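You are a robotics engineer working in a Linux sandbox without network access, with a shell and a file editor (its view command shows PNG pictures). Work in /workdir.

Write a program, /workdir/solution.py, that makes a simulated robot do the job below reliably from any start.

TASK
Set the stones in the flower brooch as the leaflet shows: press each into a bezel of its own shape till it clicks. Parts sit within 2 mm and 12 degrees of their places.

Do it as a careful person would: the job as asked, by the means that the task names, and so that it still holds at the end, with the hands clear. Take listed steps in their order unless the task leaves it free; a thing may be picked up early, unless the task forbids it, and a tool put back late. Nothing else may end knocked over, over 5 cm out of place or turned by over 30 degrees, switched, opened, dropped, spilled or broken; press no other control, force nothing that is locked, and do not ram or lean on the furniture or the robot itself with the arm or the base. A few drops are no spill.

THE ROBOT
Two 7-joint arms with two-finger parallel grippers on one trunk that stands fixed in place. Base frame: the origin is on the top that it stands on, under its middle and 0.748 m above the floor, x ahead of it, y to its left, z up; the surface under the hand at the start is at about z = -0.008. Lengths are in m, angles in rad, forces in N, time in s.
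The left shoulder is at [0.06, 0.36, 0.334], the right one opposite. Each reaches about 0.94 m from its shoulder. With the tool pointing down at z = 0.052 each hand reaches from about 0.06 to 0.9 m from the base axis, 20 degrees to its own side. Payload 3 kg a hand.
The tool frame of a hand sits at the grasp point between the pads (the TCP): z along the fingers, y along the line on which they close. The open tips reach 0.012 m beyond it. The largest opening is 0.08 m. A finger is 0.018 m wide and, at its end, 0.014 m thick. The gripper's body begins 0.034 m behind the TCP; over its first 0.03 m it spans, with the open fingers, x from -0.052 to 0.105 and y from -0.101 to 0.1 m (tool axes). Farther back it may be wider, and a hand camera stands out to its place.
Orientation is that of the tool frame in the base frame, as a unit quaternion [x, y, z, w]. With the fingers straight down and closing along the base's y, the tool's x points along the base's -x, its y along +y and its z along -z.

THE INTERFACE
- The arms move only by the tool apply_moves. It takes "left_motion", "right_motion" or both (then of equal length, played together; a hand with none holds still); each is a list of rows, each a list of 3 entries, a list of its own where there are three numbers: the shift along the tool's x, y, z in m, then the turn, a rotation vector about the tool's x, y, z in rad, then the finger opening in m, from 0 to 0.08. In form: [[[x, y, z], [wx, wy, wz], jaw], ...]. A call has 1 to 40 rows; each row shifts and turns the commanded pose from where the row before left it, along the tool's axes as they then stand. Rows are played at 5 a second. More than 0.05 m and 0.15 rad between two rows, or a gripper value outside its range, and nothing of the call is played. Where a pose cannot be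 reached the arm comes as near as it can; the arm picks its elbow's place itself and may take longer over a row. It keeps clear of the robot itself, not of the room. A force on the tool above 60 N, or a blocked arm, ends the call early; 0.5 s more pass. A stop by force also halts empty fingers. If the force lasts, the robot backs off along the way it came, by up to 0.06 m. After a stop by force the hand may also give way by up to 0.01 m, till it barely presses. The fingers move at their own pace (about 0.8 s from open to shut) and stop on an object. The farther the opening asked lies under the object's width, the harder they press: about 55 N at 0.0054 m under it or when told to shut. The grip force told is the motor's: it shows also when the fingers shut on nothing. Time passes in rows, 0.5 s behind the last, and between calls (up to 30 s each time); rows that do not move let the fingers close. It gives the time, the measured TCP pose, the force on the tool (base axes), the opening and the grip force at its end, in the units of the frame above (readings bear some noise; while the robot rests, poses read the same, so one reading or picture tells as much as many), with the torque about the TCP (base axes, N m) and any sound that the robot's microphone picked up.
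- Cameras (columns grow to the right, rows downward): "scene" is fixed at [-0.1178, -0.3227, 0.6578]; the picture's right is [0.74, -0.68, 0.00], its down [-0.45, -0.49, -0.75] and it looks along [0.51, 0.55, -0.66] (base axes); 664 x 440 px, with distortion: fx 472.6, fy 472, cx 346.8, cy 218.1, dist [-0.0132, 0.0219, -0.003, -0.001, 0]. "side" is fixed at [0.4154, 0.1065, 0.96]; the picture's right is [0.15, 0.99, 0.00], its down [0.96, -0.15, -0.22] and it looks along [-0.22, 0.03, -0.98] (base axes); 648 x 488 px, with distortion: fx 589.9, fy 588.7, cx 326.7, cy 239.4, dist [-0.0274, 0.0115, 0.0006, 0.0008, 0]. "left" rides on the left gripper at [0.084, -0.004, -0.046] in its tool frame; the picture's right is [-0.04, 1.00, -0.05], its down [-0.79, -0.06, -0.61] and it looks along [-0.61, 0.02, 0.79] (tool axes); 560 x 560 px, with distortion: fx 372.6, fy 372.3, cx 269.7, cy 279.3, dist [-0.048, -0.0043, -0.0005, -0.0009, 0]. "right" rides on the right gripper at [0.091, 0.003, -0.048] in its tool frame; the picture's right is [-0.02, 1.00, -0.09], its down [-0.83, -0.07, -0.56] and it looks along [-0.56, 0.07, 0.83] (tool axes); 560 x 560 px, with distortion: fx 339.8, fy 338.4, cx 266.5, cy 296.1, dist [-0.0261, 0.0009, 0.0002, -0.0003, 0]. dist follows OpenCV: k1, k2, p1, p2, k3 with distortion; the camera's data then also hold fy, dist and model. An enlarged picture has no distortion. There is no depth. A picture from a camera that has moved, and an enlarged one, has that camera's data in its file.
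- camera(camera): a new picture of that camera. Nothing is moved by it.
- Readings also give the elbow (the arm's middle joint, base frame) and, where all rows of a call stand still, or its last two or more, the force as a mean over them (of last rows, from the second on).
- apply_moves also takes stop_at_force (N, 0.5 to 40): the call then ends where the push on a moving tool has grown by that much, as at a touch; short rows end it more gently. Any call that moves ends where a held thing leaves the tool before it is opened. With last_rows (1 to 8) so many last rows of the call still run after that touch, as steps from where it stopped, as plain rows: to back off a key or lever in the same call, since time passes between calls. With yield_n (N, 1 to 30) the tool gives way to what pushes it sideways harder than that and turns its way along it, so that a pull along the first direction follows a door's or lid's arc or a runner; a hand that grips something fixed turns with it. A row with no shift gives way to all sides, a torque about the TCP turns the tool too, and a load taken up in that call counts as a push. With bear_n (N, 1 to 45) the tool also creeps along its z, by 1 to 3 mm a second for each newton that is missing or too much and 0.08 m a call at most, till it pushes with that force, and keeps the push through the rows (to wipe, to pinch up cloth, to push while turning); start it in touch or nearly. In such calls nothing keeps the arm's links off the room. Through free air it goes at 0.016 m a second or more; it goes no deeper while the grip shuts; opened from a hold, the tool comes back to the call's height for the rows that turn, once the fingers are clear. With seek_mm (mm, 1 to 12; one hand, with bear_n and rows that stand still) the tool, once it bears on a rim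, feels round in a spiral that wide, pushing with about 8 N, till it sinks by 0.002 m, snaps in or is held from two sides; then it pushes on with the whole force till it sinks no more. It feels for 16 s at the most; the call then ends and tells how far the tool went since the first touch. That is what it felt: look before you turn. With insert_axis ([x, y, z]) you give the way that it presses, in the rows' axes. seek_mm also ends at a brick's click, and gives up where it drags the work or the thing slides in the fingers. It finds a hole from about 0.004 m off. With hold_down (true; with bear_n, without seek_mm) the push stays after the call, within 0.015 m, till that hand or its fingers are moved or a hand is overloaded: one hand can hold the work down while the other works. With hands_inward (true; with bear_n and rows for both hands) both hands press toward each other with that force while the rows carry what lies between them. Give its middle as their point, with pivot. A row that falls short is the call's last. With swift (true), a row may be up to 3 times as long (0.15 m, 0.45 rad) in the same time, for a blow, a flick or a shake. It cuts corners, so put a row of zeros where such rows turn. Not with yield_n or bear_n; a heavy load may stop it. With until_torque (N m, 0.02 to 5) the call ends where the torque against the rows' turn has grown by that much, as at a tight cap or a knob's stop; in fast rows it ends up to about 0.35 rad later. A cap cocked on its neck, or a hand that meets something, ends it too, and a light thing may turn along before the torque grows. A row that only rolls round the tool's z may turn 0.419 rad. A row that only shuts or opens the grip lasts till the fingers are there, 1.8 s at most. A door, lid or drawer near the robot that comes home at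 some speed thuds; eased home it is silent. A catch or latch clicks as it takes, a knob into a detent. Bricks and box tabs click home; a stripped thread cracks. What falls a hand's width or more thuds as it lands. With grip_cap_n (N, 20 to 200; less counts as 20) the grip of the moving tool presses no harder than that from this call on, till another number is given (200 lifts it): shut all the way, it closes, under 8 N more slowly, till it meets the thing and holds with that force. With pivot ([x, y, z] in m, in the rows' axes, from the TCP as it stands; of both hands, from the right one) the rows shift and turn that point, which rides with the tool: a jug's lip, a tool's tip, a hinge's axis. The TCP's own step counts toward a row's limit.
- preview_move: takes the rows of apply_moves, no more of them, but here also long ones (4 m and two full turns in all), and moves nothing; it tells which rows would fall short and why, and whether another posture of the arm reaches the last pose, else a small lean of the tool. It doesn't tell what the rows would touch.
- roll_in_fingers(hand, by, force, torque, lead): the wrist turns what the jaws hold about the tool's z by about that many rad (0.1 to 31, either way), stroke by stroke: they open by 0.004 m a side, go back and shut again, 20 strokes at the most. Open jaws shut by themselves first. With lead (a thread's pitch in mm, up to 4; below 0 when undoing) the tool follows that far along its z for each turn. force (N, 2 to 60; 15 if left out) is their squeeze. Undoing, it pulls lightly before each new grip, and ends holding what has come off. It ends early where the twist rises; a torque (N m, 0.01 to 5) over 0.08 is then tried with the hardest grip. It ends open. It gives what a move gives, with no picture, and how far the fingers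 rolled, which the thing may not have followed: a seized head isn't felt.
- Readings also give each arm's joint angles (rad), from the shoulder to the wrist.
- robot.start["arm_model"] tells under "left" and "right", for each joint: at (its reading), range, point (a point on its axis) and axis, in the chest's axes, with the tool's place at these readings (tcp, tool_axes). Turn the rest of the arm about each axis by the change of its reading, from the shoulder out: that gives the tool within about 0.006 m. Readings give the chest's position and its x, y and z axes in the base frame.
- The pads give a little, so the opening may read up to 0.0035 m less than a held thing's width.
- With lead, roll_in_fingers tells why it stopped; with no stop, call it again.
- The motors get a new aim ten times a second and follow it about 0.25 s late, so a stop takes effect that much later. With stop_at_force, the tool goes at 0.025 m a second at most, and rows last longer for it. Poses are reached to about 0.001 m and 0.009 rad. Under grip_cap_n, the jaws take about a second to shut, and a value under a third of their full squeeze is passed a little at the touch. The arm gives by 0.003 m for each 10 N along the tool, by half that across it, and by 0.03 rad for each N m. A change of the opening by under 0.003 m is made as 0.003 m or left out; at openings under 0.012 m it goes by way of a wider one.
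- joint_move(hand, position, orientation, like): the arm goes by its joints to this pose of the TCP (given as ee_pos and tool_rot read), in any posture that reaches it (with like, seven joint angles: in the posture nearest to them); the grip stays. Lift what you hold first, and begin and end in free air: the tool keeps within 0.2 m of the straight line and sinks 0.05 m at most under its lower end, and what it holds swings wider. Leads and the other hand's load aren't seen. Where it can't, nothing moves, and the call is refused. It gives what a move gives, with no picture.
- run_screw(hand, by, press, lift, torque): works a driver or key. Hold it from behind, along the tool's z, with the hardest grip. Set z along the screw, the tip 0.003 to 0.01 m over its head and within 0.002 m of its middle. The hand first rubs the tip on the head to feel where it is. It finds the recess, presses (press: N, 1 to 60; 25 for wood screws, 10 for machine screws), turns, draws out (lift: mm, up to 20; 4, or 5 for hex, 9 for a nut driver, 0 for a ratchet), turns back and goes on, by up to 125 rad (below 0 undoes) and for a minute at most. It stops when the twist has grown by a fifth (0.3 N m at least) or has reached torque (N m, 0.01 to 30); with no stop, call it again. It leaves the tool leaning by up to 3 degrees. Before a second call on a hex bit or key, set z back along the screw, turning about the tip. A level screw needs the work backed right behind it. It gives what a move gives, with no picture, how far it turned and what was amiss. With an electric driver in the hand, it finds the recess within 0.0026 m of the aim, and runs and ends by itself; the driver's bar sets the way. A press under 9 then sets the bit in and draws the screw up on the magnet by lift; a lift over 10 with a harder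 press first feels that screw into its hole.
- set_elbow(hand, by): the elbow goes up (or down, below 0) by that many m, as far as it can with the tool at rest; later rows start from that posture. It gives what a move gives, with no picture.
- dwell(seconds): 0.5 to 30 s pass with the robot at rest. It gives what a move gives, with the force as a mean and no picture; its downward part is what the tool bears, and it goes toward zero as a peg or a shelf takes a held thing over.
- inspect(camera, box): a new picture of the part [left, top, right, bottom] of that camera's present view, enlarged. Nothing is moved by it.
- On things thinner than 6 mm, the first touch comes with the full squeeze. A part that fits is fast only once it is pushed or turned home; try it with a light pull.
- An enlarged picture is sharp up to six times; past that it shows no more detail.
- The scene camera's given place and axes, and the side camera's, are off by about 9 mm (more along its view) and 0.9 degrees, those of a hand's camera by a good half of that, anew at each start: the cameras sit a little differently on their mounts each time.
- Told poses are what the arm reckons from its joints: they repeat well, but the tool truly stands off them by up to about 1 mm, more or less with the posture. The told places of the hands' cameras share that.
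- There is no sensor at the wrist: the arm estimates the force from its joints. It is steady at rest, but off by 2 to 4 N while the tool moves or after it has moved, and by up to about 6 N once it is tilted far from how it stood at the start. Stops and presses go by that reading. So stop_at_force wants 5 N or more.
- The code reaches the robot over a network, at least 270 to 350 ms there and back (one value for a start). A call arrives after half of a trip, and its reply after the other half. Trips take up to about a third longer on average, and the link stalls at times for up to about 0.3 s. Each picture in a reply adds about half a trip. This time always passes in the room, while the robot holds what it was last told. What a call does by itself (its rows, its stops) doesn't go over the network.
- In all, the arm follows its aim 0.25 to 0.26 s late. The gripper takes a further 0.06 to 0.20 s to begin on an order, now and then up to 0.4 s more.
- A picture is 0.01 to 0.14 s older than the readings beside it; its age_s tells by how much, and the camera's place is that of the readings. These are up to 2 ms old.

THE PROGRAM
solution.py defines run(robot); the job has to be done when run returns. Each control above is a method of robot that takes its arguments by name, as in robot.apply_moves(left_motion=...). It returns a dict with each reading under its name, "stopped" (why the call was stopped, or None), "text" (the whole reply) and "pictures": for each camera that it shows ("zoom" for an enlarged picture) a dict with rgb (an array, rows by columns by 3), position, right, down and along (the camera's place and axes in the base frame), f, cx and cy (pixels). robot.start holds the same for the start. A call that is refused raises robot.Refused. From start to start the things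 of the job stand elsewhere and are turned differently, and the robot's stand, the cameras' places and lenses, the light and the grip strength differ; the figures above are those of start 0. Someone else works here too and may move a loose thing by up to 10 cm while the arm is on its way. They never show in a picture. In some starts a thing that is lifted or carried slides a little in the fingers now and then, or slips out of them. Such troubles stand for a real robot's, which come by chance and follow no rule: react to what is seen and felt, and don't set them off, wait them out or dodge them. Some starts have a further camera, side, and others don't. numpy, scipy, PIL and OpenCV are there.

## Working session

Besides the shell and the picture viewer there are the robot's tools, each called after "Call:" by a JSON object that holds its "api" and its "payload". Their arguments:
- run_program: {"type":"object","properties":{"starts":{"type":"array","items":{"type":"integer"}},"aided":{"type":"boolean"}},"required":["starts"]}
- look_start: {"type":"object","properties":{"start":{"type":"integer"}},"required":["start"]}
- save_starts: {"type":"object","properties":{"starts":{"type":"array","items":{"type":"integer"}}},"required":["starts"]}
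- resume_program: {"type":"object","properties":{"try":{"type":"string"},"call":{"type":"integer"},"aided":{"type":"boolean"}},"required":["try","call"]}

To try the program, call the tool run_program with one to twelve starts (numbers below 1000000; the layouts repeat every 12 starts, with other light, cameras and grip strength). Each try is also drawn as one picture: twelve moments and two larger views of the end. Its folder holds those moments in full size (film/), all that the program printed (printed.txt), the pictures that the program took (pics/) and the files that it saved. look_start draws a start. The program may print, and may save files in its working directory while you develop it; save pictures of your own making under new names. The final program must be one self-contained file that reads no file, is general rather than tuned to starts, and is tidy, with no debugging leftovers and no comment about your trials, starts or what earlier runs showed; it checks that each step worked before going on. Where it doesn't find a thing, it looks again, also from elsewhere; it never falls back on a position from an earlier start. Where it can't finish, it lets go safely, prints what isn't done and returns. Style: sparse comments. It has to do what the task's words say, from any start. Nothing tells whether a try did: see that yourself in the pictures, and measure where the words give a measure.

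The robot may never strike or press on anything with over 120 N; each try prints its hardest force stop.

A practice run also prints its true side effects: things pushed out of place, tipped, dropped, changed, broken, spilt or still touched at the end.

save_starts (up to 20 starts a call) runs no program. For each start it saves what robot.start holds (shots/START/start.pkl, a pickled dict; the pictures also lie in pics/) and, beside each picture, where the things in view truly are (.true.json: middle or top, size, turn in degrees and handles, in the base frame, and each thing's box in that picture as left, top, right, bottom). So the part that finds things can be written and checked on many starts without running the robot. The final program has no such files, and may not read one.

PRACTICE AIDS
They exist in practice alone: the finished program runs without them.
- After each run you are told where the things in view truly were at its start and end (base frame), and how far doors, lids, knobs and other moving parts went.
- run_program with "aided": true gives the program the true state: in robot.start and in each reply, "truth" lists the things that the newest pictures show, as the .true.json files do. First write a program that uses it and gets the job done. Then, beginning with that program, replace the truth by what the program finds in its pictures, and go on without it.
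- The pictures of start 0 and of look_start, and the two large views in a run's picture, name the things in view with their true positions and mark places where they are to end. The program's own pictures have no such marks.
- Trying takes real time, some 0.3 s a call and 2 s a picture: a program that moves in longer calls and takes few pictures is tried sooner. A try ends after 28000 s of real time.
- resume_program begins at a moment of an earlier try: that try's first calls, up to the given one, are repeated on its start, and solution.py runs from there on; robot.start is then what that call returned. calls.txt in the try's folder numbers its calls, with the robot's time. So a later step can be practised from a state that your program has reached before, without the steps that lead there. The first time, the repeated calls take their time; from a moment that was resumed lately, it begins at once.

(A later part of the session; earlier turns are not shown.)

```bash
cd /workdir && cat src/50_kin.py src/55_room.py src/60_arm.py
```

```text
# ---------------------------------------------------------------- kinematics

DOWN = frame(w=(0, np.pi, 0))


def apply(T, p):
    return (T[..., :3, :3] @ p[..., None])[..., 0] + T[..., :3, 3]


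def angle_about(axis, u, v):
    return np.arctan2(np.cross(u, v) @ axis, dot(u, v) - (u @ axis) * (v @ axis))


def two_angles(a, b, u, v, branch):
    """Angles about the perpendicular axes a and b such that Ra Rb u = v."""
    s, t = v @ a, u @ b
    mid = s[..., None] * a + t[..., None] * b + (branch * np.sqrt(dot(u, u) - s * s - t * t))[..., None] * np.cross(a, b)
    return angle_about(a, mid, v), angle_about(b, u, mid)


class Chain:
    """Forward and closed-form inverse kinematics of one arm, and spheres that cover its links."""

    def __init__(self, start, side):
        model = start["arm_model"][side]
        chest = frame(start["chest position"])
        chest[:3, :3] = np.array(start["chest axes"]).T
        self.zero = np.array(model["at"])
        self.low, self.high = np.array(model["range"]).T
        self.point = carry(chest, model["point"])
        self.axis = unit(np.array(model["axis"]) @ chest[:3, :3].T)
        self.tool = chest @ frame(model["tcp"], Rot.from_matrix(np.array(model["tool_axes"]).T).as_rotvec())
        self.shoulder, _, upper, elbow, wrist = self.point[:5]
        s, a = self.shoulder, self.axis
        fore = a[4] * np.sign(a[4] @ (wrist - elbow))
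        balls = [(0, s - h * UP, r) for h, r in ((0.29, 0.08), (0.21, 0.066), (0.13, 0.066))]
        balls += [(0, s + k * a[1], 0.062) for k in (-0.068, 0, 0.068)]
        balls += [(1, s + k * (upper - s), 0.062) for k in (0.35, 0.55, 0.75)]
        balls += [(2, elbow + k * a[3], 0.058) for k in (-0.052, 0.052)]
        balls += [(4, wrist - d * fore + k * a[5], r) for d, k, r in (
            (0.3, 0, 0.06), (0.22, 0, 0.058), (0.15, 0.06, 0.045), (0.08, 0.085, 0.04), (0, 0.075, 0.056), (0, 0, 0.055))]
        balls += [(5, carry(self.tool, (0, 0, -d)), 0.05) for d in (0.25, 0.2, 0.14)]
        balls += [(6, carry(self.tool, p), 0.038) for p in (
            (0, -0.07, -0.068), (0, 0, -0.068), (0, 0.07, -0.068), (0.08, 0, -0.06))]
        self.link, self.centre, self.radius = (np.array(column) for column in zip(*balls))

    def joint(self, i, q):
        K = np.cross(np.eye(3), self.axis[i])
        d = (np.asarray(q) - self.zero[i])[..., None, None]
        T = np.zeros(d.shape[:-2] + (4, 4))
        T[..., :3, :3] = np.eye(3) + np.sin(d) * K + (1 - np.cos(d)) * (K @ K)
        T[..., :3, 3] = self.point[i] - T[..., :3, :3] @ self.point[i]
        T[..., 3, 3] = 1
        return T

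    def undo(self, i, q):
        return self.joint(i, 2 * self.zero[i] - q)

    def forward(self, Q):
        """Tool poses and sphere centres for the postures Q."""
        links = [self.joint(0, Q[..., 0])]
        for i in range(1, 7):
            links.append(links[-1] @ self.joint(i, Q[..., i]))
        return links[-1] @ self.tool, apply(np.stack(links, -3)[..., self.link, :, :], self.centre)

    def postures(self, T, count=120):
        """All postures that reach the tool pose T, sampled over the last joint."""
        q7, wrist_branch, shoulder_branch = (g.ravel() for g in np.meshgrid(
            np.linspace(self.low[6] + 0.1, self.high[6] - 0.1, count), (1, -1), (1, -1)))
        a, z, s, e, w = self.axis, self.zero, self.shoulder, self.point[3], self.point[4]
        G = T @ inv(self.tool) @ self.undo(6, q7)
        u, v = w - e, s - e
        with np.errstate(invalid="ignore"):
            span = apply(G, w) - s
            inner = np.arccos((u @ u + v @ v - dot(span, span)) / (2 * np.sqrt((u @ u) * (v @ v))))
            shut = angle_about(a[3], u, v)
            q4 = z[3] + shut - np.sign(shut) * inner
            d5, d6 = two_angles(a[4], a[5], apply(np.linalg.inv(G), s) - w, apply(self.undo(3, q4), s) - w, wrist_branch)
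            R = (G @ self.undo(5, z[5] + d6) @ self.undo(4, z[4] + d5) @ self.undo(3, q4))[:, :3, :3]
            d1, d2 = two_angles(a[0], a[1], np.tile(a[2], (len(R), 1)), R @ a[2], shoulder_branch)
            rest = (self.undo(1, z[1] + d2) @ self.undo(0, z[0] + d1))[:, :3, :3] @ R
            Q = np.column_stack([z[0] + d1, z[1] + d2, z[2] + angle_about(a[2], a[1], rest @ a[1]), q4, z[4] + d5, z[5] + d6, q7])
            middle = (self.low + self.high) / 2
            Q = middle + wrap(Q - middle)
            return Q[self.slack(Q).min(-1) > 0.06]

    def slack(self, Q):
        return np.minimum(Q - self.low, self.high - Q)

    def strain(self, Q):
        """How awkward a posture is: twisted, stretched or near a joint's end."""
        return (0.6 * Q[..., 2] ** 2 + 0.5 * Q[..., 4] ** 2 + 3 * np.exp(-self.slack(Q) / 0.12).sum(-1)
                + 8 * np.maximum(0, 1.0 - Q[..., 3]) ** 2)


# ---------------------------------------------------------------- obstacles

def prism(T, outline, top):
    """Bounding planes (normal, offset) of an upright convex prism."""
    n = at_height(outward(outline), 0) @ T[:3, :3].T
    return np.vstack([np.column_stack([n, dot(n, carry(T, at_height(outline, 0)))]), [0, 0, 1, top]])


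def hull_of(P):
    hull = cv2.convexHull((P[:, :2] / MM).astype(np.float32))
    return cv2.convexHull(cv2.approxPolyDP(hull, 0.3, True))[:, 0] * MM


def gap_to(planes, P):
    return (P @ planes[:, :3].T - planes[:, 3]).max(-1)


def gap_to_any(solids, P):
    return np.min([gap_to(planes, P) for planes in solids], 0)


def gap_to_balls(balls, P):
    return (cdist(P.reshape(-1, 3), balls[:, :3]) - balls[:, 3]).min(1).reshape(P.shape[:-1])


def box_points(low, high, step=1.0, sides=2):
    """Grid points of a box that lie on at least so many of its sides."""
    axes = [np.linspace(a, b, int(np.ceil((b - a) / step)) + 1) for a, b in zip(low, high)]
    P = np.stack(np.meshgrid(*axes), -1).reshape(-1, 3)
    return P[(np.isclose(P, low) | np.isclose(P, high)).sum(1) >= sides]


TIP = 0.012
PALM = np.vstack([box_points((-0.022, -0.103, -0.11), (0.022, 0.103, -0.033), 0.02),
                  box_points((-0.052, -0.025, -0.085), (-0.03, 0.025, -0.0465), 0.025)])
CAMERA = box_points((-0.02, -0.013, -0.038), (0.02, 0.013, -0.01), 0.03)
FINGERTIP = box_points((-0.0088, 0, -0.006), (0.0088, 0.014, TIP), 0.003, 1)
FINGER = box_points((-0.0105, 0.008, -0.033), (0.0105, 0.026, -0.007), 0.03)


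def both_fingers(P, jaw):
    return [(P + (0, jaw / 2, 0)) * (1, side, 1) for side in (1, -1)]


# The trunk and the feet of the arms, as spheres (x, y, z, radius), and the plates that the arms stand on.
TRUNK = np.array([(0.02 - 0.16 * z, 0, z, 0.028) for z in np.arange(0.14, 0.9, 0.03)]
                 + [(0, 0, 0.02, 0.06), (0, 0, 0.07, 0.055), (0.03, 0, 0.125, 0.035), (-0.07, 0, 0.125, 0.04)]
                 + [(-0.02, y, 0.04, 0.095) for y in (-0.36, 0.36)])
PLATES = [prism(flat(0.025, y, 0), rectangle(0.27, 0.21), 0.0) for y in (-0.36, 0.36)]
# Space kept free beyond the right shoulder, and ahead of the work until the leaflets have been measured.
SIDE_WALL = [np.array([[0, 1, 0, -0.51]]), np.array([[0.25, 0.97, 0, -0.48]])]
UNSEEN = [np.array([[-1, 0, 0, -0.66]]), np.array([[-0.88, 0, 0.47, -0.34], [0, 0, 1, 0.28]])]


class Room:
    """What is known of the things on the table."""

    def __init__(self):
        self.block, self.scale, self.table = None, 1.0, 0.0
        self.leaflets, self.other_kit, self.tiara = UNSEEN, [], []
        self.loose, self.seated = [], {}

    @property
    def level(self):
        """Height of the TCP at which a held stone passes over the finished brooch."""
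        return self.table + TABLE_DEPTH * self.scale + 0.046

    @property
    def tall(self):
        return SIDE_WALL + self.leaflets + self.tiara

    def grounds(self, margin=0.0):
        top, s = self.block[2, 3], self.scale
        steps = [(BOARD, -MAT_DEPTH), (BLOCK, 0), (BROOCH, RIM)]
        return ([np.array([[0, 0, 1, self.table]])] + PLATES + self.other_kit
                + [prism(self.block, grown(outline * s, margin), top + z * s) for outline, z in steps])

    def ground_at(self, P):
        tops = [planes[-1, 3] for planes in self.grounds() if gap_to(planes, np.append(P[:2], -1)) < 0]
        return np.append(P[:2], max(tops))

    def low(self, but=None):
        stones = self.loose + list(self.seated.values())
        return self.grounds(1.5 * MM) + [stone.footprint for stone in stones if stone is not but]

    def seat(self, i, block=None):
        return (self.block if block is None else block) @ bezel_frame(i, self.scale)

    def empty(self, kind):
        return [i for i, bezel in enumerate(BEZELS) if bezel[0] == kind and i not in self.seated]

    def note_leaflets(self, sheets):
        self.leaflets = [] if sheets else UNSEEN
        for T, width in sheets:
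            face = T[:3, :3] @ unit((-1, 0, LEAFLET_SLOPE))
            tent = prism(T, rectangle(0.3, width) + (0.147, 0), self.table + LEAFLET_HEIGHT)
            wall = prism(T, rectangle(0.3, width + 0.1) + (0.365, 0), 2.0)
            self.leaflets += [np.vstack([tent, np.append(face, face @ T[:3, 3] + 2 * MM)]), wall]

    def note_other_kit(self, views):
        """The blue board beside the work: what lies on it belongs to another job."""
        z = self.block[2, 3] - MAT_DEPTH * self.scale
        mat = carry(self.block, along_loop(at_height(grown(BOARD, -0.015), -MAT_DEPTH), 0.01)[0] * self.scale)
        xy = np.vstack([blue_ground(view, mat, z) for view in views])
        if len(xy) > 50:
            centre, (a, b), angle = cv2.minAreaRect(xy.astype(np.float32))
            T = flat(*centre, 0, np.radians(angle))
            if abs(T[:3, 0] @ self.block[:3, 0]) < 0.7:
                T, a, b = T @ flat(0, 0, 0, np.pi / 2), b, a
            near = np.sign(T[:3, 0] @ (self.block[:3, 3] - T[:3, 3]))
            self.other_kit = [prism(T, rectangle(a + 0.004, b + 0.004), z + 0.014)]
            self.tiara = [prism(T, rectangle(0.16, 0.16) + (near * (a / 2 - 0.195), 0), z + 0.07)]


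# ---------------------------------------------------------------- one arm

class Setback(Exception):
    """A step did not work out; the job looks again and goes on from what it sees."""


def camera_pose(pic):
    return frame(pic["position"], Rot.from_matrix(np.column_stack([pic["right"], pic["down"], pic["along"]])).as_rotvec())


PARKED = {"left": flat(0.37, 0.73, 0.43, 0.87) @ DOWN, "right": flat(0.48, -0.24, 0.43, 0.28) @ DOWN}
NEAR = 0.02 * UP
CLEARANCE = 6 * MM


class Arm:
    def __init__(self, robot, side, room):
        self.robot, self.side, self.room, self.other = robot, side, room, None
        self.chain = Chain(robot.start, side)
        self.lens = robot.start["pictures"][side]
        self.note(robot.start)
        self.aim, self.jaw = self.pose, 0.08
        self.told = self.mount = inv(self.pose) @ camera_pose(self.lens)
        self.rests = self.chain.postures(PARKED[side], 200)
        self.rests = self.rests[self.link_gap(self.chain.forward(self.rests)[1], TRUNK) > 0.02]
        self.rest_centres = self.chain.forward(self.rests)[1]
        self.shunned = []
        self.dice = np.random.default_rng(0)

    def note(self, reply):
        position, turn, angles, self.width, force = (reply[f"{self.side}_{name}"] for name in (
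            "ee_pos", "tool_rot", "joint angles", "width", "ft_force"))
        self.pose, self.q, self.force = frame(position, Rot.from_quat(turn).as_rotvec()), np.array(angles), np.array(force)
        self.heard = str(reply.get("heard") or "")
        return not reply.get("stopped") and not any("out of reach" in key for key in reply)

    # -- what is free

    @property
    def hand(self):
        return np.vstack([PALM, carry(self.mount, CAMERA)])

    def balls(self, q):
        """The trunk and this arm in the posture q, as obstacles to the other arm."""
        return np.vstack([TRUNK, np.column_stack([self.chain.forward(q)[1], self.chain.radius])])

    def link_gap(self, centres, balls):
        link, radius = self.chain.link, self.chain.radius
        moving, inner, outer = (link > 0) & (link < 6), link < 2, np.arange(len(link)) >= np.searchsorted(link, 5) - 2
        P = centres[:, moving]
        gap = np.min([gap_to_any(self.room.tall, P), gap_to_balls(balls, P), P[..., 2] - self.room.table - 0.03], 0)
        own = np.linalg.norm(centres[:, outer, None] - centres[:, None, inner], axis=-1) - radius[outer, None] - radius[inner]
        return np.minimum((gap - radius[moving]).min(1), own.min((1, 2))) - 8 * MM

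    def hand_gap(self, tools, balls):
        P = apply(tools[..., None, :, :], np.vstack([self.hand, box_points((-0.012, -0.028, 0.018), (0.012, 0.028, 0.018))]))
        foot = np.column_stack([self.chain.centre, self.chain.radius])[:3]
        return np.minimum(gap_to_any(self.room.tall, P), gap_to_balls(np.vstack([balls, foot]), P) - 6 * MM).min(-1)

    def fits(self, T, jaws, solids):
        """Whether the hand at T, with each of these openings, is clear of the solids and of the leaflets."""
        tips = carry(T, np.vstack([P for jaw in jaws for P in both_fingers(FINGERTIP, jaw)]))
        close = [planes for planes in solids + self.room.tall if gap_to(planes, T[:3, 3]) < 0.06]
        if close and gap_to_any(close, tips).min() < 0.3 * MM:
            return False
        return gap_to_any(solids, carry(T, np.vstack([self.hand, *both_fingers(FINGER, max(jaws))]))).min() > 2 * MM

    def rest(self, work):
        """The parked posture that leaves the other arm most room over the point work."""
        column = np.array([(*work[:2], z, 0) for z in (0.2, 0.27, 0.34, 0.41, 0.5)])
        space = (gap_to_balls(column, self.rest_centres) - self.chain.radius).min(1)
        return self.rests[np.argmin(self.chain.strain(self.rests) - 60 * np.minimum(space, 0.13)
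                                    + 0.5 * (np.abs(self.rests - self.q).max(1) > 0.1))]

    def free_postures(self, T, balls):
        Q = self.chain.postures(T) if self.hand_gap(T, balls) > CLEARANCE else np.zeros((0, 7))
        for q in self.shunned:
            Q = Q[np.abs(Q - q).max(1) > 0.15]
        return Q[self.link_gap(self.chain.forward(Q)[1], balls) > CLEARANCE] if len(Q) else Q

    def above(self, T):
        return shifted(T, max(0.0, self.room.level - T[2, 3]) * UP)

    def reach(self, T):
        """Cost of working at T, and the posture above it from which to come down; infinite where that can't be."""
        balls = self.other.balls(self.other.rest(T[:3, 3]))
        low = self.free_postures(T, balls)
        high = self.free_postures(self.above(T), balls) if len(low) and T[2, 3] < self.room.level else low
        if not len(high):
            return np.inf, None
        apart = cdist(high, low, "chebyshev")
        cost = np.where(apart < 0.6, self.chain.strain(low) + 2 * apart, np.inf).min(1)
        cost += 0.15 * np.abs(high - self.q).sum(1) + 0.3 * self.chain.strain(high)
        return cost.min(), high[cost.argmin()]

    def route(self, goal):
        """Postures that lead to goal by straight joint moves, high enough and clear of everything."""
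        balls = self.other.balls(self.other.q)

        def gaps(Q):
            tools, centres = self.chain.forward(Q)
            return tools[:, :3, 3], np.array([self.link_gap(centres, balls).min(), self.hand_gap(tools, balls).min(),
                                              tools[:, 2, 3].min() - self.room.level + 0.012])

        def free(a, b):
            p, gap = gaps(np.linspace(a, b, 3 + int(np.abs(b - a).max() / 0.04)))
            return ((gap > least).all() and np.linalg.norm(p - np.linspace(p[0], p[-1], len(p)), axis=1).max() < 0.15
                    and p[:, 2].min() > min(p[0, 2], p[-1, 2]) - 0.035)

        ends, least = gaps(np.array([self.q, goal]))
        least = np.minimum(least - 3 * MM, (0.01, 0.01, CLEARANCE))
        if free(self.q, goal):
            return [goal]
        onward, backward = [[self.q]], [[goal]]
        for spread in np.linspace(0.01, 1, 400):
            t = np.clip(self.dice.normal(0.5, 0.15 + 2 * spread), 0, 1)
            blend = self.q + t * (goal - self.q) + self.dice.normal(0, 0.4 * spread, 7)
            T = self.chain.forward(blend)[0]
            T[:3, 3] = ends[0] + t * (ends[1] - ends[0]) + self.dice.uniform((-0.2, -0.2, 0), (0.2, 0.2, 0.35)) * spread ** 0.7
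            Q = self.free_postures(T, balls)
            if len(Q):
                via = Q[np.abs(Q - blend).sum(1).argmin()]
                head, tail = (next((path + [via] for path in tree[:1] + tree[1:][-5:] if free(path[-1], via)), None)
                              for tree in (onward, backward))
                if head and tail:
                    path = head + tail[-2::-1]
                    for i in range(len(path) - 2, 0, -1):
                        if free(path[i - 1], path[i + 1]):
                            del path[i]
                    return path[1:]
                onward += [head] if head else []
                backward += [tail] if tail else []
        self.shunned.append(goal)
        raise Setback("no clear way for the arm")

    # -- moving

    def slide(self, T, step=0.01, **options):
        """Moves the tool on a straight line; tells whether it got there."""
        shift, turn = T[:3, 3] - self.aim[:3, 3], rotvec(inv(self.aim) @ T)
        n = int(np.clip(np.ceil(max(np.linalg.norm(shift) / step, np.linalg.norm(turn) / 0.1)), 1, 40))
        rows = [[(shift / n @ (self.aim @ frame(w=turn * i / n))[:3, :3]).tolist(), (turn / n).tolist(), self.jaw]
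                for i in range(n)]
        arrived = self.note(self.robot.apply_moves(**{f"{self.side}_motion": rows}, **options))
        self.aim = T if arrived else shifted(T, self.pose[:3, 3] - T[:3, 3])
        return arrived

    def grip(self, jaw):
        if abs(jaw - self.jaw) > 0.5 * MM:
            self.jaw = float(jaw)
            self.slide(self.aim)

    def jump(self, T, q):
        try:
            arrived = self.note(self.robot.joint_move(hand=self.side, position=T[:3, 3].tolist(), like=q.tolist(),
                                                      orientation=Rot.from_matrix(T[:3, :3]).as_quat().tolist()))
        except self.robot.Refused as refusal:
            self.shunned.append(q)
            raise Setback(f"a move was refused: {refusal}")
        self.aim = T if arrived else self.pose
        if not arrived:
            raise Setback("a move was cut short")

    def nudge(self, T):
        """A short move through free air that keeps the posture."""
        Q = self.chain.postures(T, 400)
        change = np.abs(Q - self.q).max(1, initial=0)
        if len(Q) and change.min() < 0.7:
            self.jump(T, Q[change.argmin()])
        elif not self.slide(T, stop_at_force=10):
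            raise Setback("a short move was cut short")

    def rise(self):
        if self.aim[2, 3] < self.room.level - 2 * MM:
            top = self.above(self.aim)
            self.slide(shifted(self.aim, np.minimum(NEAR, top[2, 3] - self.aim[2, 3])))
            if self.aim[2, 3] < self.room.level - 2 * MM:
                try:
                    self.nudge(top)
                except Setback:
                    self.slide(top)

    def follow(self, T, q):
        self.rise()
        for _ in range(4):
            for via in self.route(q)[:-1]:
                self.jump(self.chain.forward(via)[0], via)
                if np.abs(self.q - via).max() > 0.25:
                    break
            else:
                return self.jump(T, q)
        raise Setback("the arm keeps taking another posture")

    def park(self, work):
        q = self.rest(work)
        if np.abs(q - self.q).max() > 0.15:
            self.follow(PARKED[self.side], q)

    def travel(self, T):
        """Goes to T, or to the travelling height above it, once the other arm has made room."""
        cost, q = self.reach(T)
        if cost == np.inf:
            raise Setback("a pose is out of reach")
        self.other.park(T[:3, 3])
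        self.follow(self.above(T), q)

    # -- looking

    def point_camera(self, eye, target, yaw=0.0):
        """Brings the camera as near to eye as it can, looking at target."""
        home = unit((self.chain.shoulder + (0.3, 0, 0) - eye) * (1, 1, 0))
        for pull, lift, turn in sorted(product(np.arange(0, 0.3, 0.04), (0, 0.06, 0.15), (0, 0.5, -0.5, 1, -1)),
                                       key=lambda o: o[0] + o[1] + 0.1 * abs(o[2])):
            place = eye + pull * home + lift * UP
            T = flat(0, 0, 0, yaw + turn) @ DOWN
            T = frame(w=Rot.align_vectors([unit(target - place)], [(T @ self.mount)[:3, 2]])[0].as_rotvec()) @ T
            T = shifted(T, place - (T @ self.mount)[:3, 3])
            if self.reach(T)[0] < 8:
                return self.travel(T)
        raise Setback("no place to look from")

    def look(self, point=None, radius=0.0):
        """A picture of what lies within radius of point, or of all that the camera sees."""
        size = np.array(self.lens["rgb"].shape[1::-1])
        box = np.append((0, 0), size)
        if point is not None:
            x, y, depth = carry(inv(self.pose @ self.mount), point)
            zoom = self.lens["f"] / max(depth, 0.02)
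            half = int(np.clip(radius * zoom, size.min() / 12, size.min() / 2))
            middle = np.clip(np.round([x * zoom + self.lens["cx"], y * zoom + self.lens["cy"]]), half, size - half)
            box = np.append(middle - half, middle + half)
        pic = self.robot.inspect(camera=self.side, box=box.astype(int).tolist())["pictures"]["zoom"]
        view = View(pic, camera_pose(pic) @ inv(self.told), self.mount, self.width)
        if self.mount is not self.told:
            for part in both_fingers(FINGERTIP * 1.05, self.width - 0.6 * MM) + both_fingers(FINGER * (1, 1.2, 1), self.width - 4 * MM):
                view.hide(carry(view.tool, part))
        return view

    def look_at_fingers(self):
        views = []
        for jaw, places, radius in ((0.05, (-0.03, 0.03), 0.024), (0.02, (0,), 0.032)):
            self.grip(jaw)
            views += [self.look(carry(self.pose, (0, y, 0.002)), radius) for y in places]
        return views
```

```bash
cd /workdir && cat src/65_grasp.py src/70_job.py
```

```text
# ---------------------------------------------------------------- ways to hold a stone

Grasp = namedtuple("Grasp", "cost tool width square")
PLAY = 6 * MM


def pinches(stone):
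    """Ways to close the fingers on a stone: cost, direction, the point between the contacts and the width."""
    outline, R = OUTLINE[stone.kind] * stone.scale, stone.pose[:3, :3]
    height = (4.0 + 1.55 * np.cos(stone.tilt)) * MM
    first = np.arctan2(R[2, 0], -R[2, 1]) if np.sin(stone.tilt) > 0.2 else 0.0
    for angle in first + np.radians(np.arange(0, 180, 15)):
        d = np.array([np.cos(angle), np.sin(angle)])
        span = outline @ d
        a, b = outline[span > span.max() - 0.3 * MM], outline[span < span.min() + 0.3 * MM]
        skew = np.arccos(min(1, unit(a.mean(0) - b.mean(0)) @ d))
        if skew < 0.3:
            cost = 0.0 if min(len(a), len(b)) > 1 and skew < 0.1 else 0.3 + 5 * skew
            yield cost, R[:, :2] @ d, carry(stone.pose, np.append((a.mean(0) + b.mean(0)) / 2, height)), np.ptp(span)
    depth = SOLID[stone.kind][:, 2].max() * stone.scale
    yield 0.5, R[:, 2], carry(stone.pose, (0, 0, depth / 2)), depth


def grasps(stone):
    """Tool poses that hold the stone; a square one leaves its foot free and level, ready for the bezel."""
    for cost, across, point, width in pinches(stone):
        for side, lean, roll, offset in product((1, -1), np.radians([0, 10, -10, 20, -20, 26, 30, 33, -30, -40, -46, -50, -53]),
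                                                (0, 0.17, -0.17), np.array([0, 3, -3, 6.5, -6.5]) * MM):
            y = unit(side * across + roll * UP)
            along = 6.5 * MM * np.sin(lean) + offset
            if abs(y[2]) > 0.25 or abs(along) > 7 * MM or (roll and (offset or abs(lean) > 0.4)):
                continue
            T = np.eye(4)
            x = unit(np.cross(UP, y))
            T[:3, :3] = np.column_stack([x, y, np.cross(x, y)])
            T = frame(point) @ T @ frame(w=(0, -lean, 0)) @ frame((-along, 0, -10.3 * MM))
            lowest = carry(T, box_points((-0.0088, -width / 2 - 0.017, TIP), (0.0088, width / 2 + 0.017, TIP)))[:, 2].min()
            lift = max(0.0, stone.bottom + 0.7 * MM - lowest)
            square = cost == lean == roll == 0 and abs(offset) < 4 * MM and stone.tilt < 0.1
            yield Grasp(cost + 0.6 * abs(lean) + 8 * abs(roll) + 3 * abs(y[2]) + 200 * abs(offset) + 100 * lift,
                        shifted(T, lift * UP), width, square)


LEANS = np.array([DOWN @ frame(w=(0, -lean, 0)) for lean in np.radians(np.arange(-56, 39, 2))])


def landings(arm, held):
    """Ways to let go of a held stone over the origin, with their cost: upright is best, then on its side."""
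    up = LEANS[:, 2, :3]
    bottom, tips, hand = ((up @ P.T).min(1) for P in (held.corners, FINGERTIP, arm.hand))
    lift = np.max([0.3 * MM - bottom, 0.8 * MM - tips, 2.5 * MM - hand], 0)
    tilt = np.degrees(np.arccos(np.clip(up @ held.pose[:3, 2], -1, 1)))
    on_end = up @ held.middle - bottom > 8.5 * MM * held.scale
    cost = np.min([tilt / 40 + (tilt / 35) ** 4, 6 + ((tilt - 88) / 8) ** 2 + 10 * on_end, 12 + (180 - tilt) / 20], 0)
    cost += ((lift + bottom) / (3.5 * MM)) ** 2
    return [(cost[i], shifted(LEANS[i], np.append(-carry(LEANS[i], held.middle)[:2], lift[i]))) for i in np.argsort(cost)[:4]]


def seatings(room, arm, held, width):
    """Ways to bring a squarely held stone into an empty bezel: cost, bezel and the turn within it."""
    ways, solids, count = [], room.low(), SYMMETRY[held.kind]
    for i, k in product(room.empty(held.kind), range(0, count, 2 if count > 12 else 1)):
        turn = flat(0, 0, 0, k * 2 * np.pi / count)
        T = room.seat(i) @ turn @ inv(held.pose)
        if arm.fits(T, (width - 2 * MM, width + 4 * MM), solids):
            ways.append((arm.reach(T)[0], i, turn))
    return sorted((way for way in ways if way[0] < np.inf), key=lambda way: way[0])


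# ---------------------------------------------------------------- the job

OVERVIEWS = np.array([(0.3, 0.14, 0.55), (0.3, -0.05, 0.55), (0.28, 0.3, 0.45), (0.35, -0.25, 0.55)])
SURVEY_EYES = np.array([(0, -0.08, 0.5), (0.06, 0.08, 0.45), (-0.08, 0, 0.45), (0.05, -0.2, 0.45)])
SURE, PLAUSIBLE = 0.76, 0.48


class Job:
    def __init__(self, robot):
        self.room = Room()
        self.right, self.left = self.arms = [Arm(robot, side, self.room) for side in ("right", "left")]
        self.right.other, self.left.other = self.left, self.right
        self.holder = self.held = self.grasp = None
        self.ready, self.surveys = False, 0
        self.dice = np.random.default_rng(0)

    # -- getting to know the place

    def prepare(self):
        room, right, left = self.room, self.right, self.left
        for arm in self.arms:
            arm.slide(shifted(arm.aim, max(0, 0.38 - arm.aim[2, 3]) * UP), 0.04)
        for arm in (left, right):
            arm.park(OVERVIEWS[0])
            arm.mount = arm.told
            fingers = arm.look_at_fingers()
            arm.mount, _, _, share = fit_mount(fingers, [], arm.told)
            if share < 0.4:
                raise Setback("a hand camera could not be calibrated")
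        block, scale = self.find_block(0.02)
        views = [right.look(block[:3, 3], 0.11)]
        block = facing(views[0], block, scale)
        _, room.block, room.scale, _ = fit_mount(fingers, views, right.told, block, scale, right.mount)
        ahead = self.look_ahead()
        self.note_surroundings(ahead)
        for side in (1, -1):
            right.point_camera(carry(block, (side * 0.11, -0.03, 0.17)), block[:3, 3], yaw_of(block) + np.pi / 2 + side * 1.3)
            views.append(right.look(block[:3, 3], 0.1))
        right.mount, room.block, room.scale, share = fit_mount(fingers, views, right.told, room.block, room.scale, right.mount)
        if share < 0.6:
            raise Setback("the brooch's block could not be measured")
        room.table = room.block[2, 3] - TABLE_DEPTH * room.scale
        for view in ahead:
            view.cam = view.tool @ right.mount
        self.note_surroundings(ahead)
        self.ready = True

    def find_block(self, z):
        self.right.grip(0.08)
        for eye in OVERVIEWS:
            self.right.point_camera(eye, eye * (1, 1, 0) + (0.07, 0, 0))
            found = spot_block(self.right.look(), z)
            if found:
                return found
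        raise Setback("the brooch is not in sight")

    def look_ahead(self):
        views = []
        for y in self.room.block[1, 3] + np.array([-0.3, -0.14, 0.03]):
            self.right.point_camera(np.array([0.3, y, 0.52]), np.array([0.5, y, 0]))
            views.append(self.right.look())
        return views

    def note_surroundings(self, views):
        points = np.vstack([stereo_points(views[i - 1], view) for i, view in enumerate(views)])
        self.room.note_leaflets(find_leaflets(points, self.room.table))
        self.room.note_other_kit(views[:1])

    def track_block(self, views, reach):
        """The block's pose as these views show it, or None where it isn't near its last place."""
        room = self.room
        for view, stone in product(views, room.seated.values()):
            view.hide(stone.corners)
        edges = [np.vstack(parts) for parts in zip(BLOCK_EDGES, rim_edges(range(len(BEZELS))))]
        reach *= views[0].px_per_m(room.block[:3, 3])

        def place(x, view):
            return scaled(inv(view.cam) @ room.block @ frame(x[:3], x[3:]), room.scale)

        sigma = [5 * MM, 5 * MM, 0.7 * MM, 0.002, 0.002, 0.05]
        x, share = fit_edges(views[:1], lambda T, view: BLOCK_EDGES, place, sigma, [max(21, reach), 14, 8, 5, 3])
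        x, _ = fit_edges(views, lambda T, view: edges, place, sigma, [3, 2, 2], x)
        if share < 0.5:
            return None
        seen = room.block @ frame(x[:3], x[3:])
        level = flat(*seen[:2, 3], room.block[2, 3], yaw_of(seen))
        room.seated = {i: stone.within(level @ inv(room.block)) for i, stone in room.seated.items()}
        room.block = level
        return seen

    def survey(self, kind):
        """Looks the table over for loose stones, each time from another place."""
        room, arm = self.room, self.right
        thorough = self.surveys > 0
        centre = carry(room.block, (0, 0.02, 0)) * (1, 1, 0)
        eye = centre + SURVEY_EYES[self.surveys % len(SURVEY_EYES)]
        self.surveys += 1
        arm.rise()
        arm.grip(0.08)
        arm.point_camera(eye, centre + (0.05, 0, 0))
        if self.track_block([arm.look(room.block[:3, 3], 0.12)], 0.02) is None:
            block, _ = self.find_block(room.block[2, 3])
            room.block = block @ flat(0, 0, 0, np.pi * (block[:3, 0] @ room.block[:3, 0] < 0))
            room.seated = {i: Stone(stone.kind, room.seat(i), room.scale) for i, stone in room.seated.items()}
            self.note_surroundings(self.look_ahead())
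            raise Setback("the board has moved")
        spots = []
        for x, y in product((-0.22, -0.03, 0.16), (-0.315, -0.105, 0.105, 0.315) if thorough else (-0.21, 0, 0.21)):
            view = arm.look(centre + (x, y, 0), 0.125)
            spots += [(strength, self.ground_seen(view, uv)) for strength, uv in specks(view, room.table) if view.sees(uv, 12)]
        room.loose, visited = [], []
        for strength, spot in sorted(spots, key=lambda pair: -pair[0]):
            if strength < (0.12 if thorough else 0.2) or len(visited) > 60 or self.all_found():
                break
            known = visited + [stone.middle for stone in room.loose + list(room.seated.values())]
            if self.may_hold_stone(spot, view.eye, thorough) and all(np.linalg.norm((spot - p)[:2]) > 0.012 for p in known):
                visited.append(spot)
                self.note_stone(recognise([arm.look(spot, 0.03)], spot, 0.011, room.scale)[0])

    def ground_seen(self, view, uv):
        """The ground under a stone that shows at the pixel uv."""
        room = self.room
        for z in (room.block[2, 3], room.block[2, 3] - MAT_DEPTH * room.scale, room.table):
            spot = room.ground_at(view.on_plane(uv, z + 5 * MM))
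            if spot[2] > z - MM:
                return spot

    def may_hold_stone(self, spot, eye, thorough):
        room = self.room
        ray = spot + np.outer((0.01, 0.04, 0.08, 0.14, 0.2), unit(eye - spot))
        return ((thorough or spot[2] < room.block[2, 3] - MM) and spot[0] > -0.1
                and gap_to_any(room.tall + room.other_kit, np.vstack([ray, spot - MM * UP])).min() > 0
                and gap_to_balls(self.left.balls(self.left.q), ray).min() > -0.01)

    def note_stone(self, stone):
        room = self.room
        twins = [other for other in room.loose if np.linalg.norm((other.middle - stone.middle)[:2]) < 0.011]
        if (stone.quality < max([PLAUSIBLE] + [twin.quality for twin in twins])
                or any(np.linalg.norm(other.middle - stone.middle) < 8 * MM for other in room.seated.values())):
            return False
        room.loose = [other for other in room.loose if other not in twins] + [stone]
        return True

    def all_found(self):
        return all(sum(stone.kind == kind and stone.quality > SURE for stone in self.room.loose) >= len(self.room.empty(kind))
                   for kind in OUTLINE)

    # -- one stone

    def viewpoint(self, stone, views):
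        """An arm and a tool pose for a close, unhindered look, from another side than the views so far."""
        solids, level = self.room.low(but=stone), self.room.level
        best = (np.inf, None, None)
        stands = ((0, 0, 0), (0.05, 0, 1.0), (-0.06, 0.03, 1.0), (0.06, 0.08, 2.0), (-0.13, 0.08, 2.5))
        for arm, (ahead, lift, cost), yaw in product(self.arms, stands, np.radians(np.arange(0, 360, 30))):
            T = flat(*stone.middle[:2], level + lift, yaw + stone.tries) @ DOWN @ flat(-ahead, 0, 0)
            sight = unit((T @ arm.mount)[:3, 3] - stone.middle)
            cost += 2 * (arm is self.left) + self.dice.uniform(0, 0.5 * stone.tries)
            cost += 3 * (gap_to_any(solids, stone.corners[::3, None] + np.outer((0.008, 0.014, 0.024), sight)).min() < -MM)
            if cost + 0.5 < best[0] and all(sight @ unit(view.eye - stone.middle) < 0.77 for view in views):
                best = min(best, (cost + arm.reach(T)[0], arm, T), key=lambda option: option[0])
        if best[0] == np.inf:
            raise Setback("no place to look at a stone from")
        return best[1:]

    def examine(self, stone):
        """Finds the stone's kind and pose from two close views."""
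        room, views = self.room, []
        room.loose.remove(stone)
        for _ in range(2):
            arm, T = self.viewpoint(stone, views)
            arm.travel(T)
            arm.grip(0.05)
            views.append(arm.look(stone.middle, 0.032))
        for seen in recognise(views, np.append(stone.middle[:2], stone.bottom), 0.017, room.scale):
            if seen.bottom > room.ground_at(seen.middle)[2] - 3.5 * MM and self.note_stone(seen):
                seen.tries, seen.quality = stone.tries, max(seen.quality, SURE + 0.01)
                return seen
        raise Setback("no stone lies where one was expected")

    def choose_grasp(self, stone):
        """An arm and a grasp: one that can go straight to the bezel, or else the best for laying the stone down anew."""
        solids, choices = self.room.low(but=stone), list(grasps(stone))

        def cheapest(options, onward):
            best = (np.inf, None, None)
            options = [(cost + 2 * (arm is self.left) + self.dice.uniform(0, 0.3 * stone.tries), arm, grasp)
                       for cost, arm, grasp in options]
            for cost, arm, grasp in sorted(options, key=lambda option: option[0]):
                if cost + 0.7 < best[0] and arm.fits(grasp.tool, (grasp.width, grasp.width + PLAY), solids):
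                    cost += arm.reach(grasp.tool)[0]
                    if cost + 0.3 < best[0]:
                        best = min(best, (cost + onward(arm, grasp), arm, grasp), key=lambda option: option[0])
            return best

        def seating(arm, grasp):
            return min([way[0] for way in seatings(self.room, arm, stone.within(inv(grasp.tool)), grasp.width)], default=np.inf)

        best = cheapest([(grasp.cost, arm, grasp) for arm, grasp in product(self.arms, choices) if grasp.square], seating)
        if best[0] < 10 + 3 * stone.tries:
            return best[1:]
        cost, arm, grasp = cheapest([(grasp.cost + landings(arm, stone.within(inv(grasp.tool)))[0][0], arm, grasp)
                                     for arm, grasp in product(self.arms, choices)], lambda arm, grasp: 0)
        return arm, grasp and grasp._replace(square=False)

    def pick(self, arm, stone, grasp):
        arm.travel(grasp.tool)
        arm.grip(grasp.width + PLAY)
        arm.nudge(shifted(grasp.tool, NEAR))
        seen = stone.fitted([arm.look(stone.middle, 0.028)], [3 * MM, 3 * MM, 0.3 * MM, 0.01, 0.01, 0.05], 4 * MM)
        T = grasp.tool
        if seen.quality > 0.4:
            T = shifted(T, (seen.middle - stone.middle) * (1, 1, 0))
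        elif stone.tries < 2:
            raise Setback("the stone is no longer under the hand")
        arm.slide(shifted(T, arm.aim[:3, 3] - arm.pose[:3, 3]), 4 * MM, stop_at_force=8)
        if np.linalg.norm(arm.pose[:3, 3] - T[:3, 3]) > 2 * MM:
            raise Setback("the fingers did not get round the stone")
        arm.grip(0)
        if abs(arm.width - grasp.width + 1.5 * MM) > 3.5 * MM:
            arm.grip(grasp.width + PLAY)
            raise Setback("the fingers did not close on the stone")
        self.room.loose.remove(stone)
        self.holder, self.held, self.grasp = arm, stone.within(inv(grasp.tool)), grasp
        self.held.tries = stone.tries
        arm.rise()
        self.check_hold()

    def check_hold(self):
        if self.holder.width < 0.5 * self.grasp.width:
            self.let_go(0)
            raise Setback("the stone slipped out of the fingers")

    def let_go(self, jaw):
        """Opens to jaw and counts the stone as lying below."""
        arm, stone = self.holder, self.held.within(self.holder.pose)
        stone = stone.moved((self.room.ground_at(stone.middle)[2] - stone.bottom) * UP)
        stone.quality, stone.tries = 2.0, self.held.tries
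        self.room.loose.append(stone)
        self.holder = self.held = None
        arm.grip(jaw)

    def free_spots(self):
        """Places on the mat where a stone can be taken from all sides, the best first."""
        room, s = self.room, self.room.scale
        spots = carry(room.block, box_points((-0.175, -0.06, -MAT_DEPTH), (0.175, 0.1, -MAT_DEPTH), 0.015, 0) * s)
        space = np.minimum(gap_to_any([planes for planes in room.low() if planes[-1, 3] > spots[0, 2] + MM], spots), 0.05)
        inset = np.minimum(-gap_to(prism(room.block, BOARD * s, 1), spots), 0.04)
        headroom = np.minimum(gap_to_any(room.leaflets, spots + 0.06 * UP), 0.13)
        right, left = (np.linalg.norm((spots - arm.chain.shoulder)[:, :2], axis=1) for arm in self.arms)
        merit = 3 * space + 2 * inset + headroom - np.maximum(right, 0.62) + np.minimum(left, 0.3)
        chosen = []
        for spot in spots[np.argsort(-merit)]:
            if all(np.linalg.norm(spot - other) > 0.03 for other in chosen):
                chosen.append(spot)
        return chosen[:12]

    def lay_down(self):
        """Lays the held stone on a free spot, turned as far upright as the hand can."""
        arm, solids = self.holder, self.room.low()
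        best = (np.inf, None)
        for (cost, T), (rank, spot) in product(landings(arm, self.held), enumerate(self.free_spots())):
            for yaw in np.radians(np.arange(0, 360, 20)):
                place = flat(*spot, yaw) @ T
                if cost + 0.3 * rank + 0.7 < best[0] and arm.fits(place, (self.grasp.width + 2 * PLAY,), solids):
                    best = min(best, (cost + 0.3 * rank + arm.reach(place)[0], place), key=lambda option: option[0])
        self.set_down(self.grasp.tool if best[0] == np.inf else best[1])

    def set_down(self, T):
        arm = self.holder
        arm.travel(T)
        arm.nudge(shifted(T, NEAR))
        self.check_hold()
        arm.slide(shifted(T, arm.aim[:3, 3] - arm.pose[:3, 3]), 3 * MM, stop_at_force=6)
        self.let_go(self.grasp.width + PLAY)
        arm.rise()

    def press(self):
        """Brings the held stone over a bezel, lines it up by sight and presses it home."""
        room, arm, held = self.room, self.holder, self.held
        ways = seatings(room, arm, held, self.grasp.width)
        if not ways:
            raise Setback("no bezel is in reach")
        _, i, turn = ways[0]
        T = room.seat(i) @ turn @ inv(held.pose)
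        arm.travel(T)
        for attempt in range(4):
            self.check_hold()
            arm.nudge(shifted(T, 0.013 * UP))
            T = self.line_up(i, turn)
            if self.push_home(T, attempt):
                break
        else:
            raise Setback("the stone did not click into its bezel")
        self.holder = self.held = None
        room.seated[i] = Stone(held.kind, room.seat(i) @ turn, room.scale)
        self.surveys = 0
        arm.grip(self.grasp.width + 4 * MM)
        arm.rise()

    def line_up(self, i, turn):
        """The tool pose that puts the held stone, as it now sits in the fingers, into bezel i."""
        arm = self.holder
        expected = self.held.within(arm.pose)
        wide, close = arm.look(), arm.look(expected.middle, 0.022)
        self.check_hold()
        expected = self.held.within(close.tool)
        stone = expected.fitted([close], [MM, 0.3 * MM, MM, 0.01, 0.05, 0.02], 3 * MM, close.tool[:3, :3])
        wide.hide(stone.corners)
        block = self.track_block([wide], 6 * MM)
        if block is None:
            raise Setback("the brooch is not where it was")
        if stone.quality < 0.35 or stone.tilt > 0.14:
            raise Setback("the stone has shifted in the fingers")
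        seat = self.room.seat(i, block) @ turn
        twist = wrap(yaw_of(seat) - yaw_of(stone.pose))
        return flat(*seat[:3, 3], twist * (abs(twist) > 0.02)) @ frame(-stone.pose[:3, 3]) @ shifted(arm.aim, close.tool[:3, 3] - arm.aim[:3, 3])

    def push_home(self, T, attempt):
        arm = self.holder
        over = shifted(T, 4.5 * MM * UP)
        for _ in range(2):
            if np.linalg.norm(arm.pose[:3, 3] - over[:3, 3]) > 0.4 * MM:
                arm.slide(shifted(over, arm.aim[:3, 3] - arm.pose[:3, 3]), 3 * MM, stop_at_force=10)
        for force in (12, 24, 38):
            arm.slide(shifted(arm.aim, (T[2, 3] - arm.pose[2, 3] - 0.4 * force * MM) * UP), 0.8 * MM, stop_at_force=force)
            if "snap" in arm.heard or "click" in arm.heard:
                return True
            if arm.pose[2, 3] > T[2, 3] + 1.5 * MM and force > 12 * attempt:
                break
        arm.slide(shifted(arm.aim, 8 * MM * UP))
        return False

    # -- all of them

    def advance(self, kind):
        """Takes one step toward setting a stone of this kind."""
        room = self.room
        if not self.ready:
            return self.prepare()
        if self.held:
            self.check_hold()
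            return self.lay_down()
        likely = [stone for stone in room.loose if stone.kind == kind or stone.quality < SURE]
        if not likely:
            return self.survey(kind)
        stone = self.examine(max(likely, key=lambda stone: stone.quality + 0.2 * (stone.kind == kind) - 0.1 * stone.tries))
        if stone.kind != kind:
            return
        arm, grasp = self.choose_grasp(stone)
        stone.tries += 1
        if not grasp:
            raise Setback("the stone can't be taken where it lies")
        self.pick(arm, stone, grasp)
        if grasp.square:
            self.press()

    def work(self):
        for kind, *_ in BEZELS:
            count = len(self.room.seated)
            for _ in range(20):
                try:
                    self.advance(kind)
                except Setback as setback:
                    print(f"{kind}: {setback}")
                if len(self.room.seated) > count:
                    break
            else:
                return

    def finish(self):
        for arm in self.arms:
            try:
                if arm is self.holder:
                    arm.slide(shifted(arm.aim, (self.room.table - arm.aim[2, 3]) * UP), 3 * MM, stop_at_force=6)
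                    self.let_go(self.grasp.width + PLAY)
                arm.park(OVERVIEWS[0])
            except Setback as setback:
                print(f"{arm.side} arm not parked: {setback}")
        missing = [bezel[0] for i, bezel in enumerate(BEZELS) if i not in self.room.seated]
        print("not set: " + ", ".join(missing) if missing else "all stones are set")


def run(robot):
    job = Job(robot)
    job.work()
    job.finish()
```

```bash
cd /workdir && cat dev/debug.py; sed -n '110,$p' runs/013_start3/log.txt | cut -c1-220
```

```text
# ======== DEV ONLY
import pickle as _pk, time as _tm, traceback as _tb
np.set_printoptions(precision=2,suppress=True,linewidth=220)
_F=None; _V=[]; _S={'t':0,'truth':[],'n':0}; _print=print
def LOG(*a): _print('%5.0f'%_S['t'],*a,file=_F,flush=True)
def print(*a): LOG('PRINT',*a); _S['last']=a; _S['n']+=1
def _st(s): return '%s %s yaw%.0f tilt%.0f q%.2f'%(s.kind,(s.middle*1e3).round(1),np.degrees(yaw_of(s.pose)),np.degrees(s.tilt),s.quality)
def _tr(p):
    c=[t for t in _S['truth'] if 'yaw' in t and np.linalg.norm(np.array(t['centre'])-p)<.02 and 'frame' not in t['name'] and 'board' not in t['name']]
    c.sort(key=lambda t:np.linalg.norm(np.array(t['centre'])-p))
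    return '| TRUE %s %s %s %s'%(c[0]['name'],np.array(c[0]['centre'])*1e3,c[0]['yaw'],c[0]['tilt']) if c else ''
def _T(T): return '%s yaw%.0f lean%.0f roll%.0f'%((T[:3,3]*1e3).round(1),np.degrees(np.arctan2(-T[0,1],T[1,1])),-np.degrees(np.arcsin(T[2,0])),np.degrees(np.arcsin(T[2,1])))
def _wrap(cls,name,after=None,before=None):
    f=getattr(cls,name) if cls else globals()[name]
    def g(*a,**k):
        if before: before(*a,**k)
        t=_tm.process_time(); r=f(*a,**k); _S['dt']=_tm.process_time()-t
        if after: after(r,*a,**k)
        return r
    if cls: setattr(cls,name,g)
    else: globals()[name]=g
def _note(ok,arm,o):
    _S['t']=o['t']
    if not ok or o.get('heard'): LOG('  !',arm.side,o.get('stopped'),o.get('heard'),[k for k in o if 'out of reach' in k],'F',arm.force,'at',(arm.pose[:3,3]*1e3).round(1),'w',arm.width)
_wrap(Arm,'note',_note)
def _look(v,arm,*a,**k):
    v.n=len(_V); _V.append(dict(jpg=cv2.imencode('.png',v.rgb,[cv2.IMWRITE_PNG_COMPRESSION,1])[1],f=v.f,c=v.c,tool=v.tool,mount=arm.mount,told=arm.told,jaw=v.jaw,side=arm.side,clear=np.packbits(v.clear),by=[f.name for f in _tb.extract_stack() if f.name not in('g','_look','<listcomp>')][-1],truth=_S['truth'],
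        block=arm.room.block,scale=arm.room.scale,point=a[0] if a else None,seated=list(arm.room.seated),held=_S['job'].held and (_S['job'].held.kind,_S['job'].held.pose)))
_wrap(Arm,'look',_look)
_wrap(Arm,'jump',lambda r,arm,T,q: np.abs(arm.q-q).max()>.2 and LOG('  posture off',arm.side,q,arm.q))
_wrap(Arm,'route',lambda r,arm,q: len(r)>2 and LOG('  route',arm.side,len(r),round(_S['dt'],1)))
_wrap(None,'fit_mount',lambda r,f,b,told,*a: LOG('mount',(inv(told)@r[0])[:3,3]*1e3,rotvec(inv(told)@r[0])*1e3,r[1][:3,3]*1e3,'s%.4f share%.2f'%r[2:],[v.jaw for v in f]))
_wrap(None,'find_leaflets',lambda r,P,t: LOG('leaflets',len(P),[np.r_[T[:2,3]*1e3,np.degrees(yaw_of(T)),w*1e3].round() for T,w in r]))
_wrap(None,'recognise',lambda r,views,*a,**k: r and LOG('  rec v%s'%[v.n for v in views],_st(r[0]),'/',*['%s t%.0f %.2f'%(s.kind,np.degrees(s.tilt),s.quality) for s in r[1:] if s.kind!=r[0].kind or abs(s.tilt-r[0].tilt)>.5][:2],_tr(r[0].middle)))
_wrap(Job,'survey',lambda r,j,*a: LOG('SURVEY',j.surveys,[(s.kind,round(s.quality,2)) for s in j.room.loose]))
_wrap(Job,'examine',lambda r,j,s: LOG('EXAMINED',_st(r)))
_wrap(Job,'choose_grasp',lambda r,j,s,*a: LOG('GRASP',r[1] and (r[0].side,_T(r[1].tool),'w%.1f'%(r[1].width*1e3),bool(r[1].square),'c%.1f'%r[1].cost),'cpu%.1f'%_S['dt']))
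_wrap(Job,'pick',lambda r,j,arm,*a: LOG('PICKED w',arm.width,'q',arm.q))
_wrap(Job,'set_down',before=lambda j,T: LOG('SETDOWN',_T(T),_st(j.held.within(T))))
_wrap(Job,'push_home',lambda r,j,T,*a: LOG('PUSH',r,'end-T',((j.holder.pose-T)[:3,3]*1e3).round(1),'F',j.holder.force,'q',j.holder.q))
def _fit(r,s,views,*a,**k):
    by=[f.name for f in _tb.extract_stack()]
    if 'recognise' not in by: LOG('  fit',by[-3],'v%d'%views[0].n,_st(r),'d(tool)',((r.middle-s.middle)@views[0].tool[:3,:3]*1e3).round(1),_tr(r.middle))
_wrap(Stone,'fitted',_fit)
def _fe(r,views,*a):
    if _tb.extract_stack()[-3].name=='track_block': LOG('  block v%d'%views[0].n,r[0]*1e3,round(r[1],2))
_wrap(None,'fit_edges',_fe)
_wrap(Job,'__init__',before=lambda j,r:_S.update(job=j))
class _R:
    def __init__(s,r): s.r=r
    def __getattr__(s,n): return getattr(s.r,n)
    def inspect(s,**k):
        o=s.r.inspect(**k); _S['truth']=o.get('truth',[]); return o
_run=run
def run(robot):
    global _F
    _F=open('log.txt','w')
    try: _run(_R(robot))
    finally:
        _pk.dump(_V,open('views.pkl','wb')); _print(_S.get('last'),'prints',_S['n'],'views',len(_V),'cpu',round(_tm.process_time()))
  344   block v79 [-0.16  0.07  0.37 -0.32 -0.21  0.38] 1.0
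  344   block v79 [-0.13  0.02  0.21 -2.42  1.16  0.23] 0.56
  350   ! right stopped in row 11 (right hand): the force on the tool changed by as much as was asked; the commanded pose now lies on the row's line, as far along as the tool got snap [] F [-0.1 -0.3 -1.1] at [307.8  77.
  350 PUSH True end-T [-0.   0.2  1.7] F [-0.1 -0.3 -1.1] q [ 0.86  0.45  0.17  2.36 -0.2   0.34 -0.91]
  357 PRINT petal: a move was refused: it found no way there; nothing moved
  366   rec v[81, 82] petal [ 382.  -124.2   12.7] yaw-5 tilt88 q0.29 / petal t0 0.25 bud t92 0.27 
  366 PRINT petal: no stone lies where one was expected
  376   rec v[83, 84] bud [425.  266.4   4.4] yaw-16 tilt92 q0.30 / leaf t91 0.29 leaf t1 0.24 
  376 PRINT petal: no stone lies where one was expected
  388   rec v[85, 86] bud [152.6 264.1   6.4] yaw94 tilt89 q0.33 / leaf t94 0.32 petal t90 0.31 
  388 PRINT petal: no stone lies where one was expected
  388 PRINT petal: a move was refused: it found no way there; nothing moved
  388 PRINT petal: a move was refused: it found no way there; nothing moved
  388 PRINT petal: a move was refused: it found no way there; nothing moved
  388 PRINT petal: a move was refused: it found no way there; nothing moved
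  394 PRINT petal: a move was refused: it found no way there; nothing moved
  394 PRINT petal: a move was refused: it found no way there; nothing moved
  394 PRINT petal: a move was refused: it found no way there; nothing moved
  394 PRINT petal: a move was refused: it found no way there; nothing moved
  394 PRINT petal: a move was refused: it found no way there; nothing moved
  394 PRINT petal: a move was refused: it found no way there; nothing moved
  394 PRINT petal: a move was refused: it found no way there; nothing moved
  394 PRINT petal: a move was refused: it found no way there; nothing moved
  394 PRINT petal: a move was refused: it found no way there; nothing moved
  394 PRINT petal: a move was refused: it found no way there; nothing moved
  394 PRINT petal: a move was refused: it found no way there; nothing moved
  394 PRINT petal: a move was refused: it found no way there; nothing moved
  406 PRINT not set: petal, leaf, leaf, bud, bud
```

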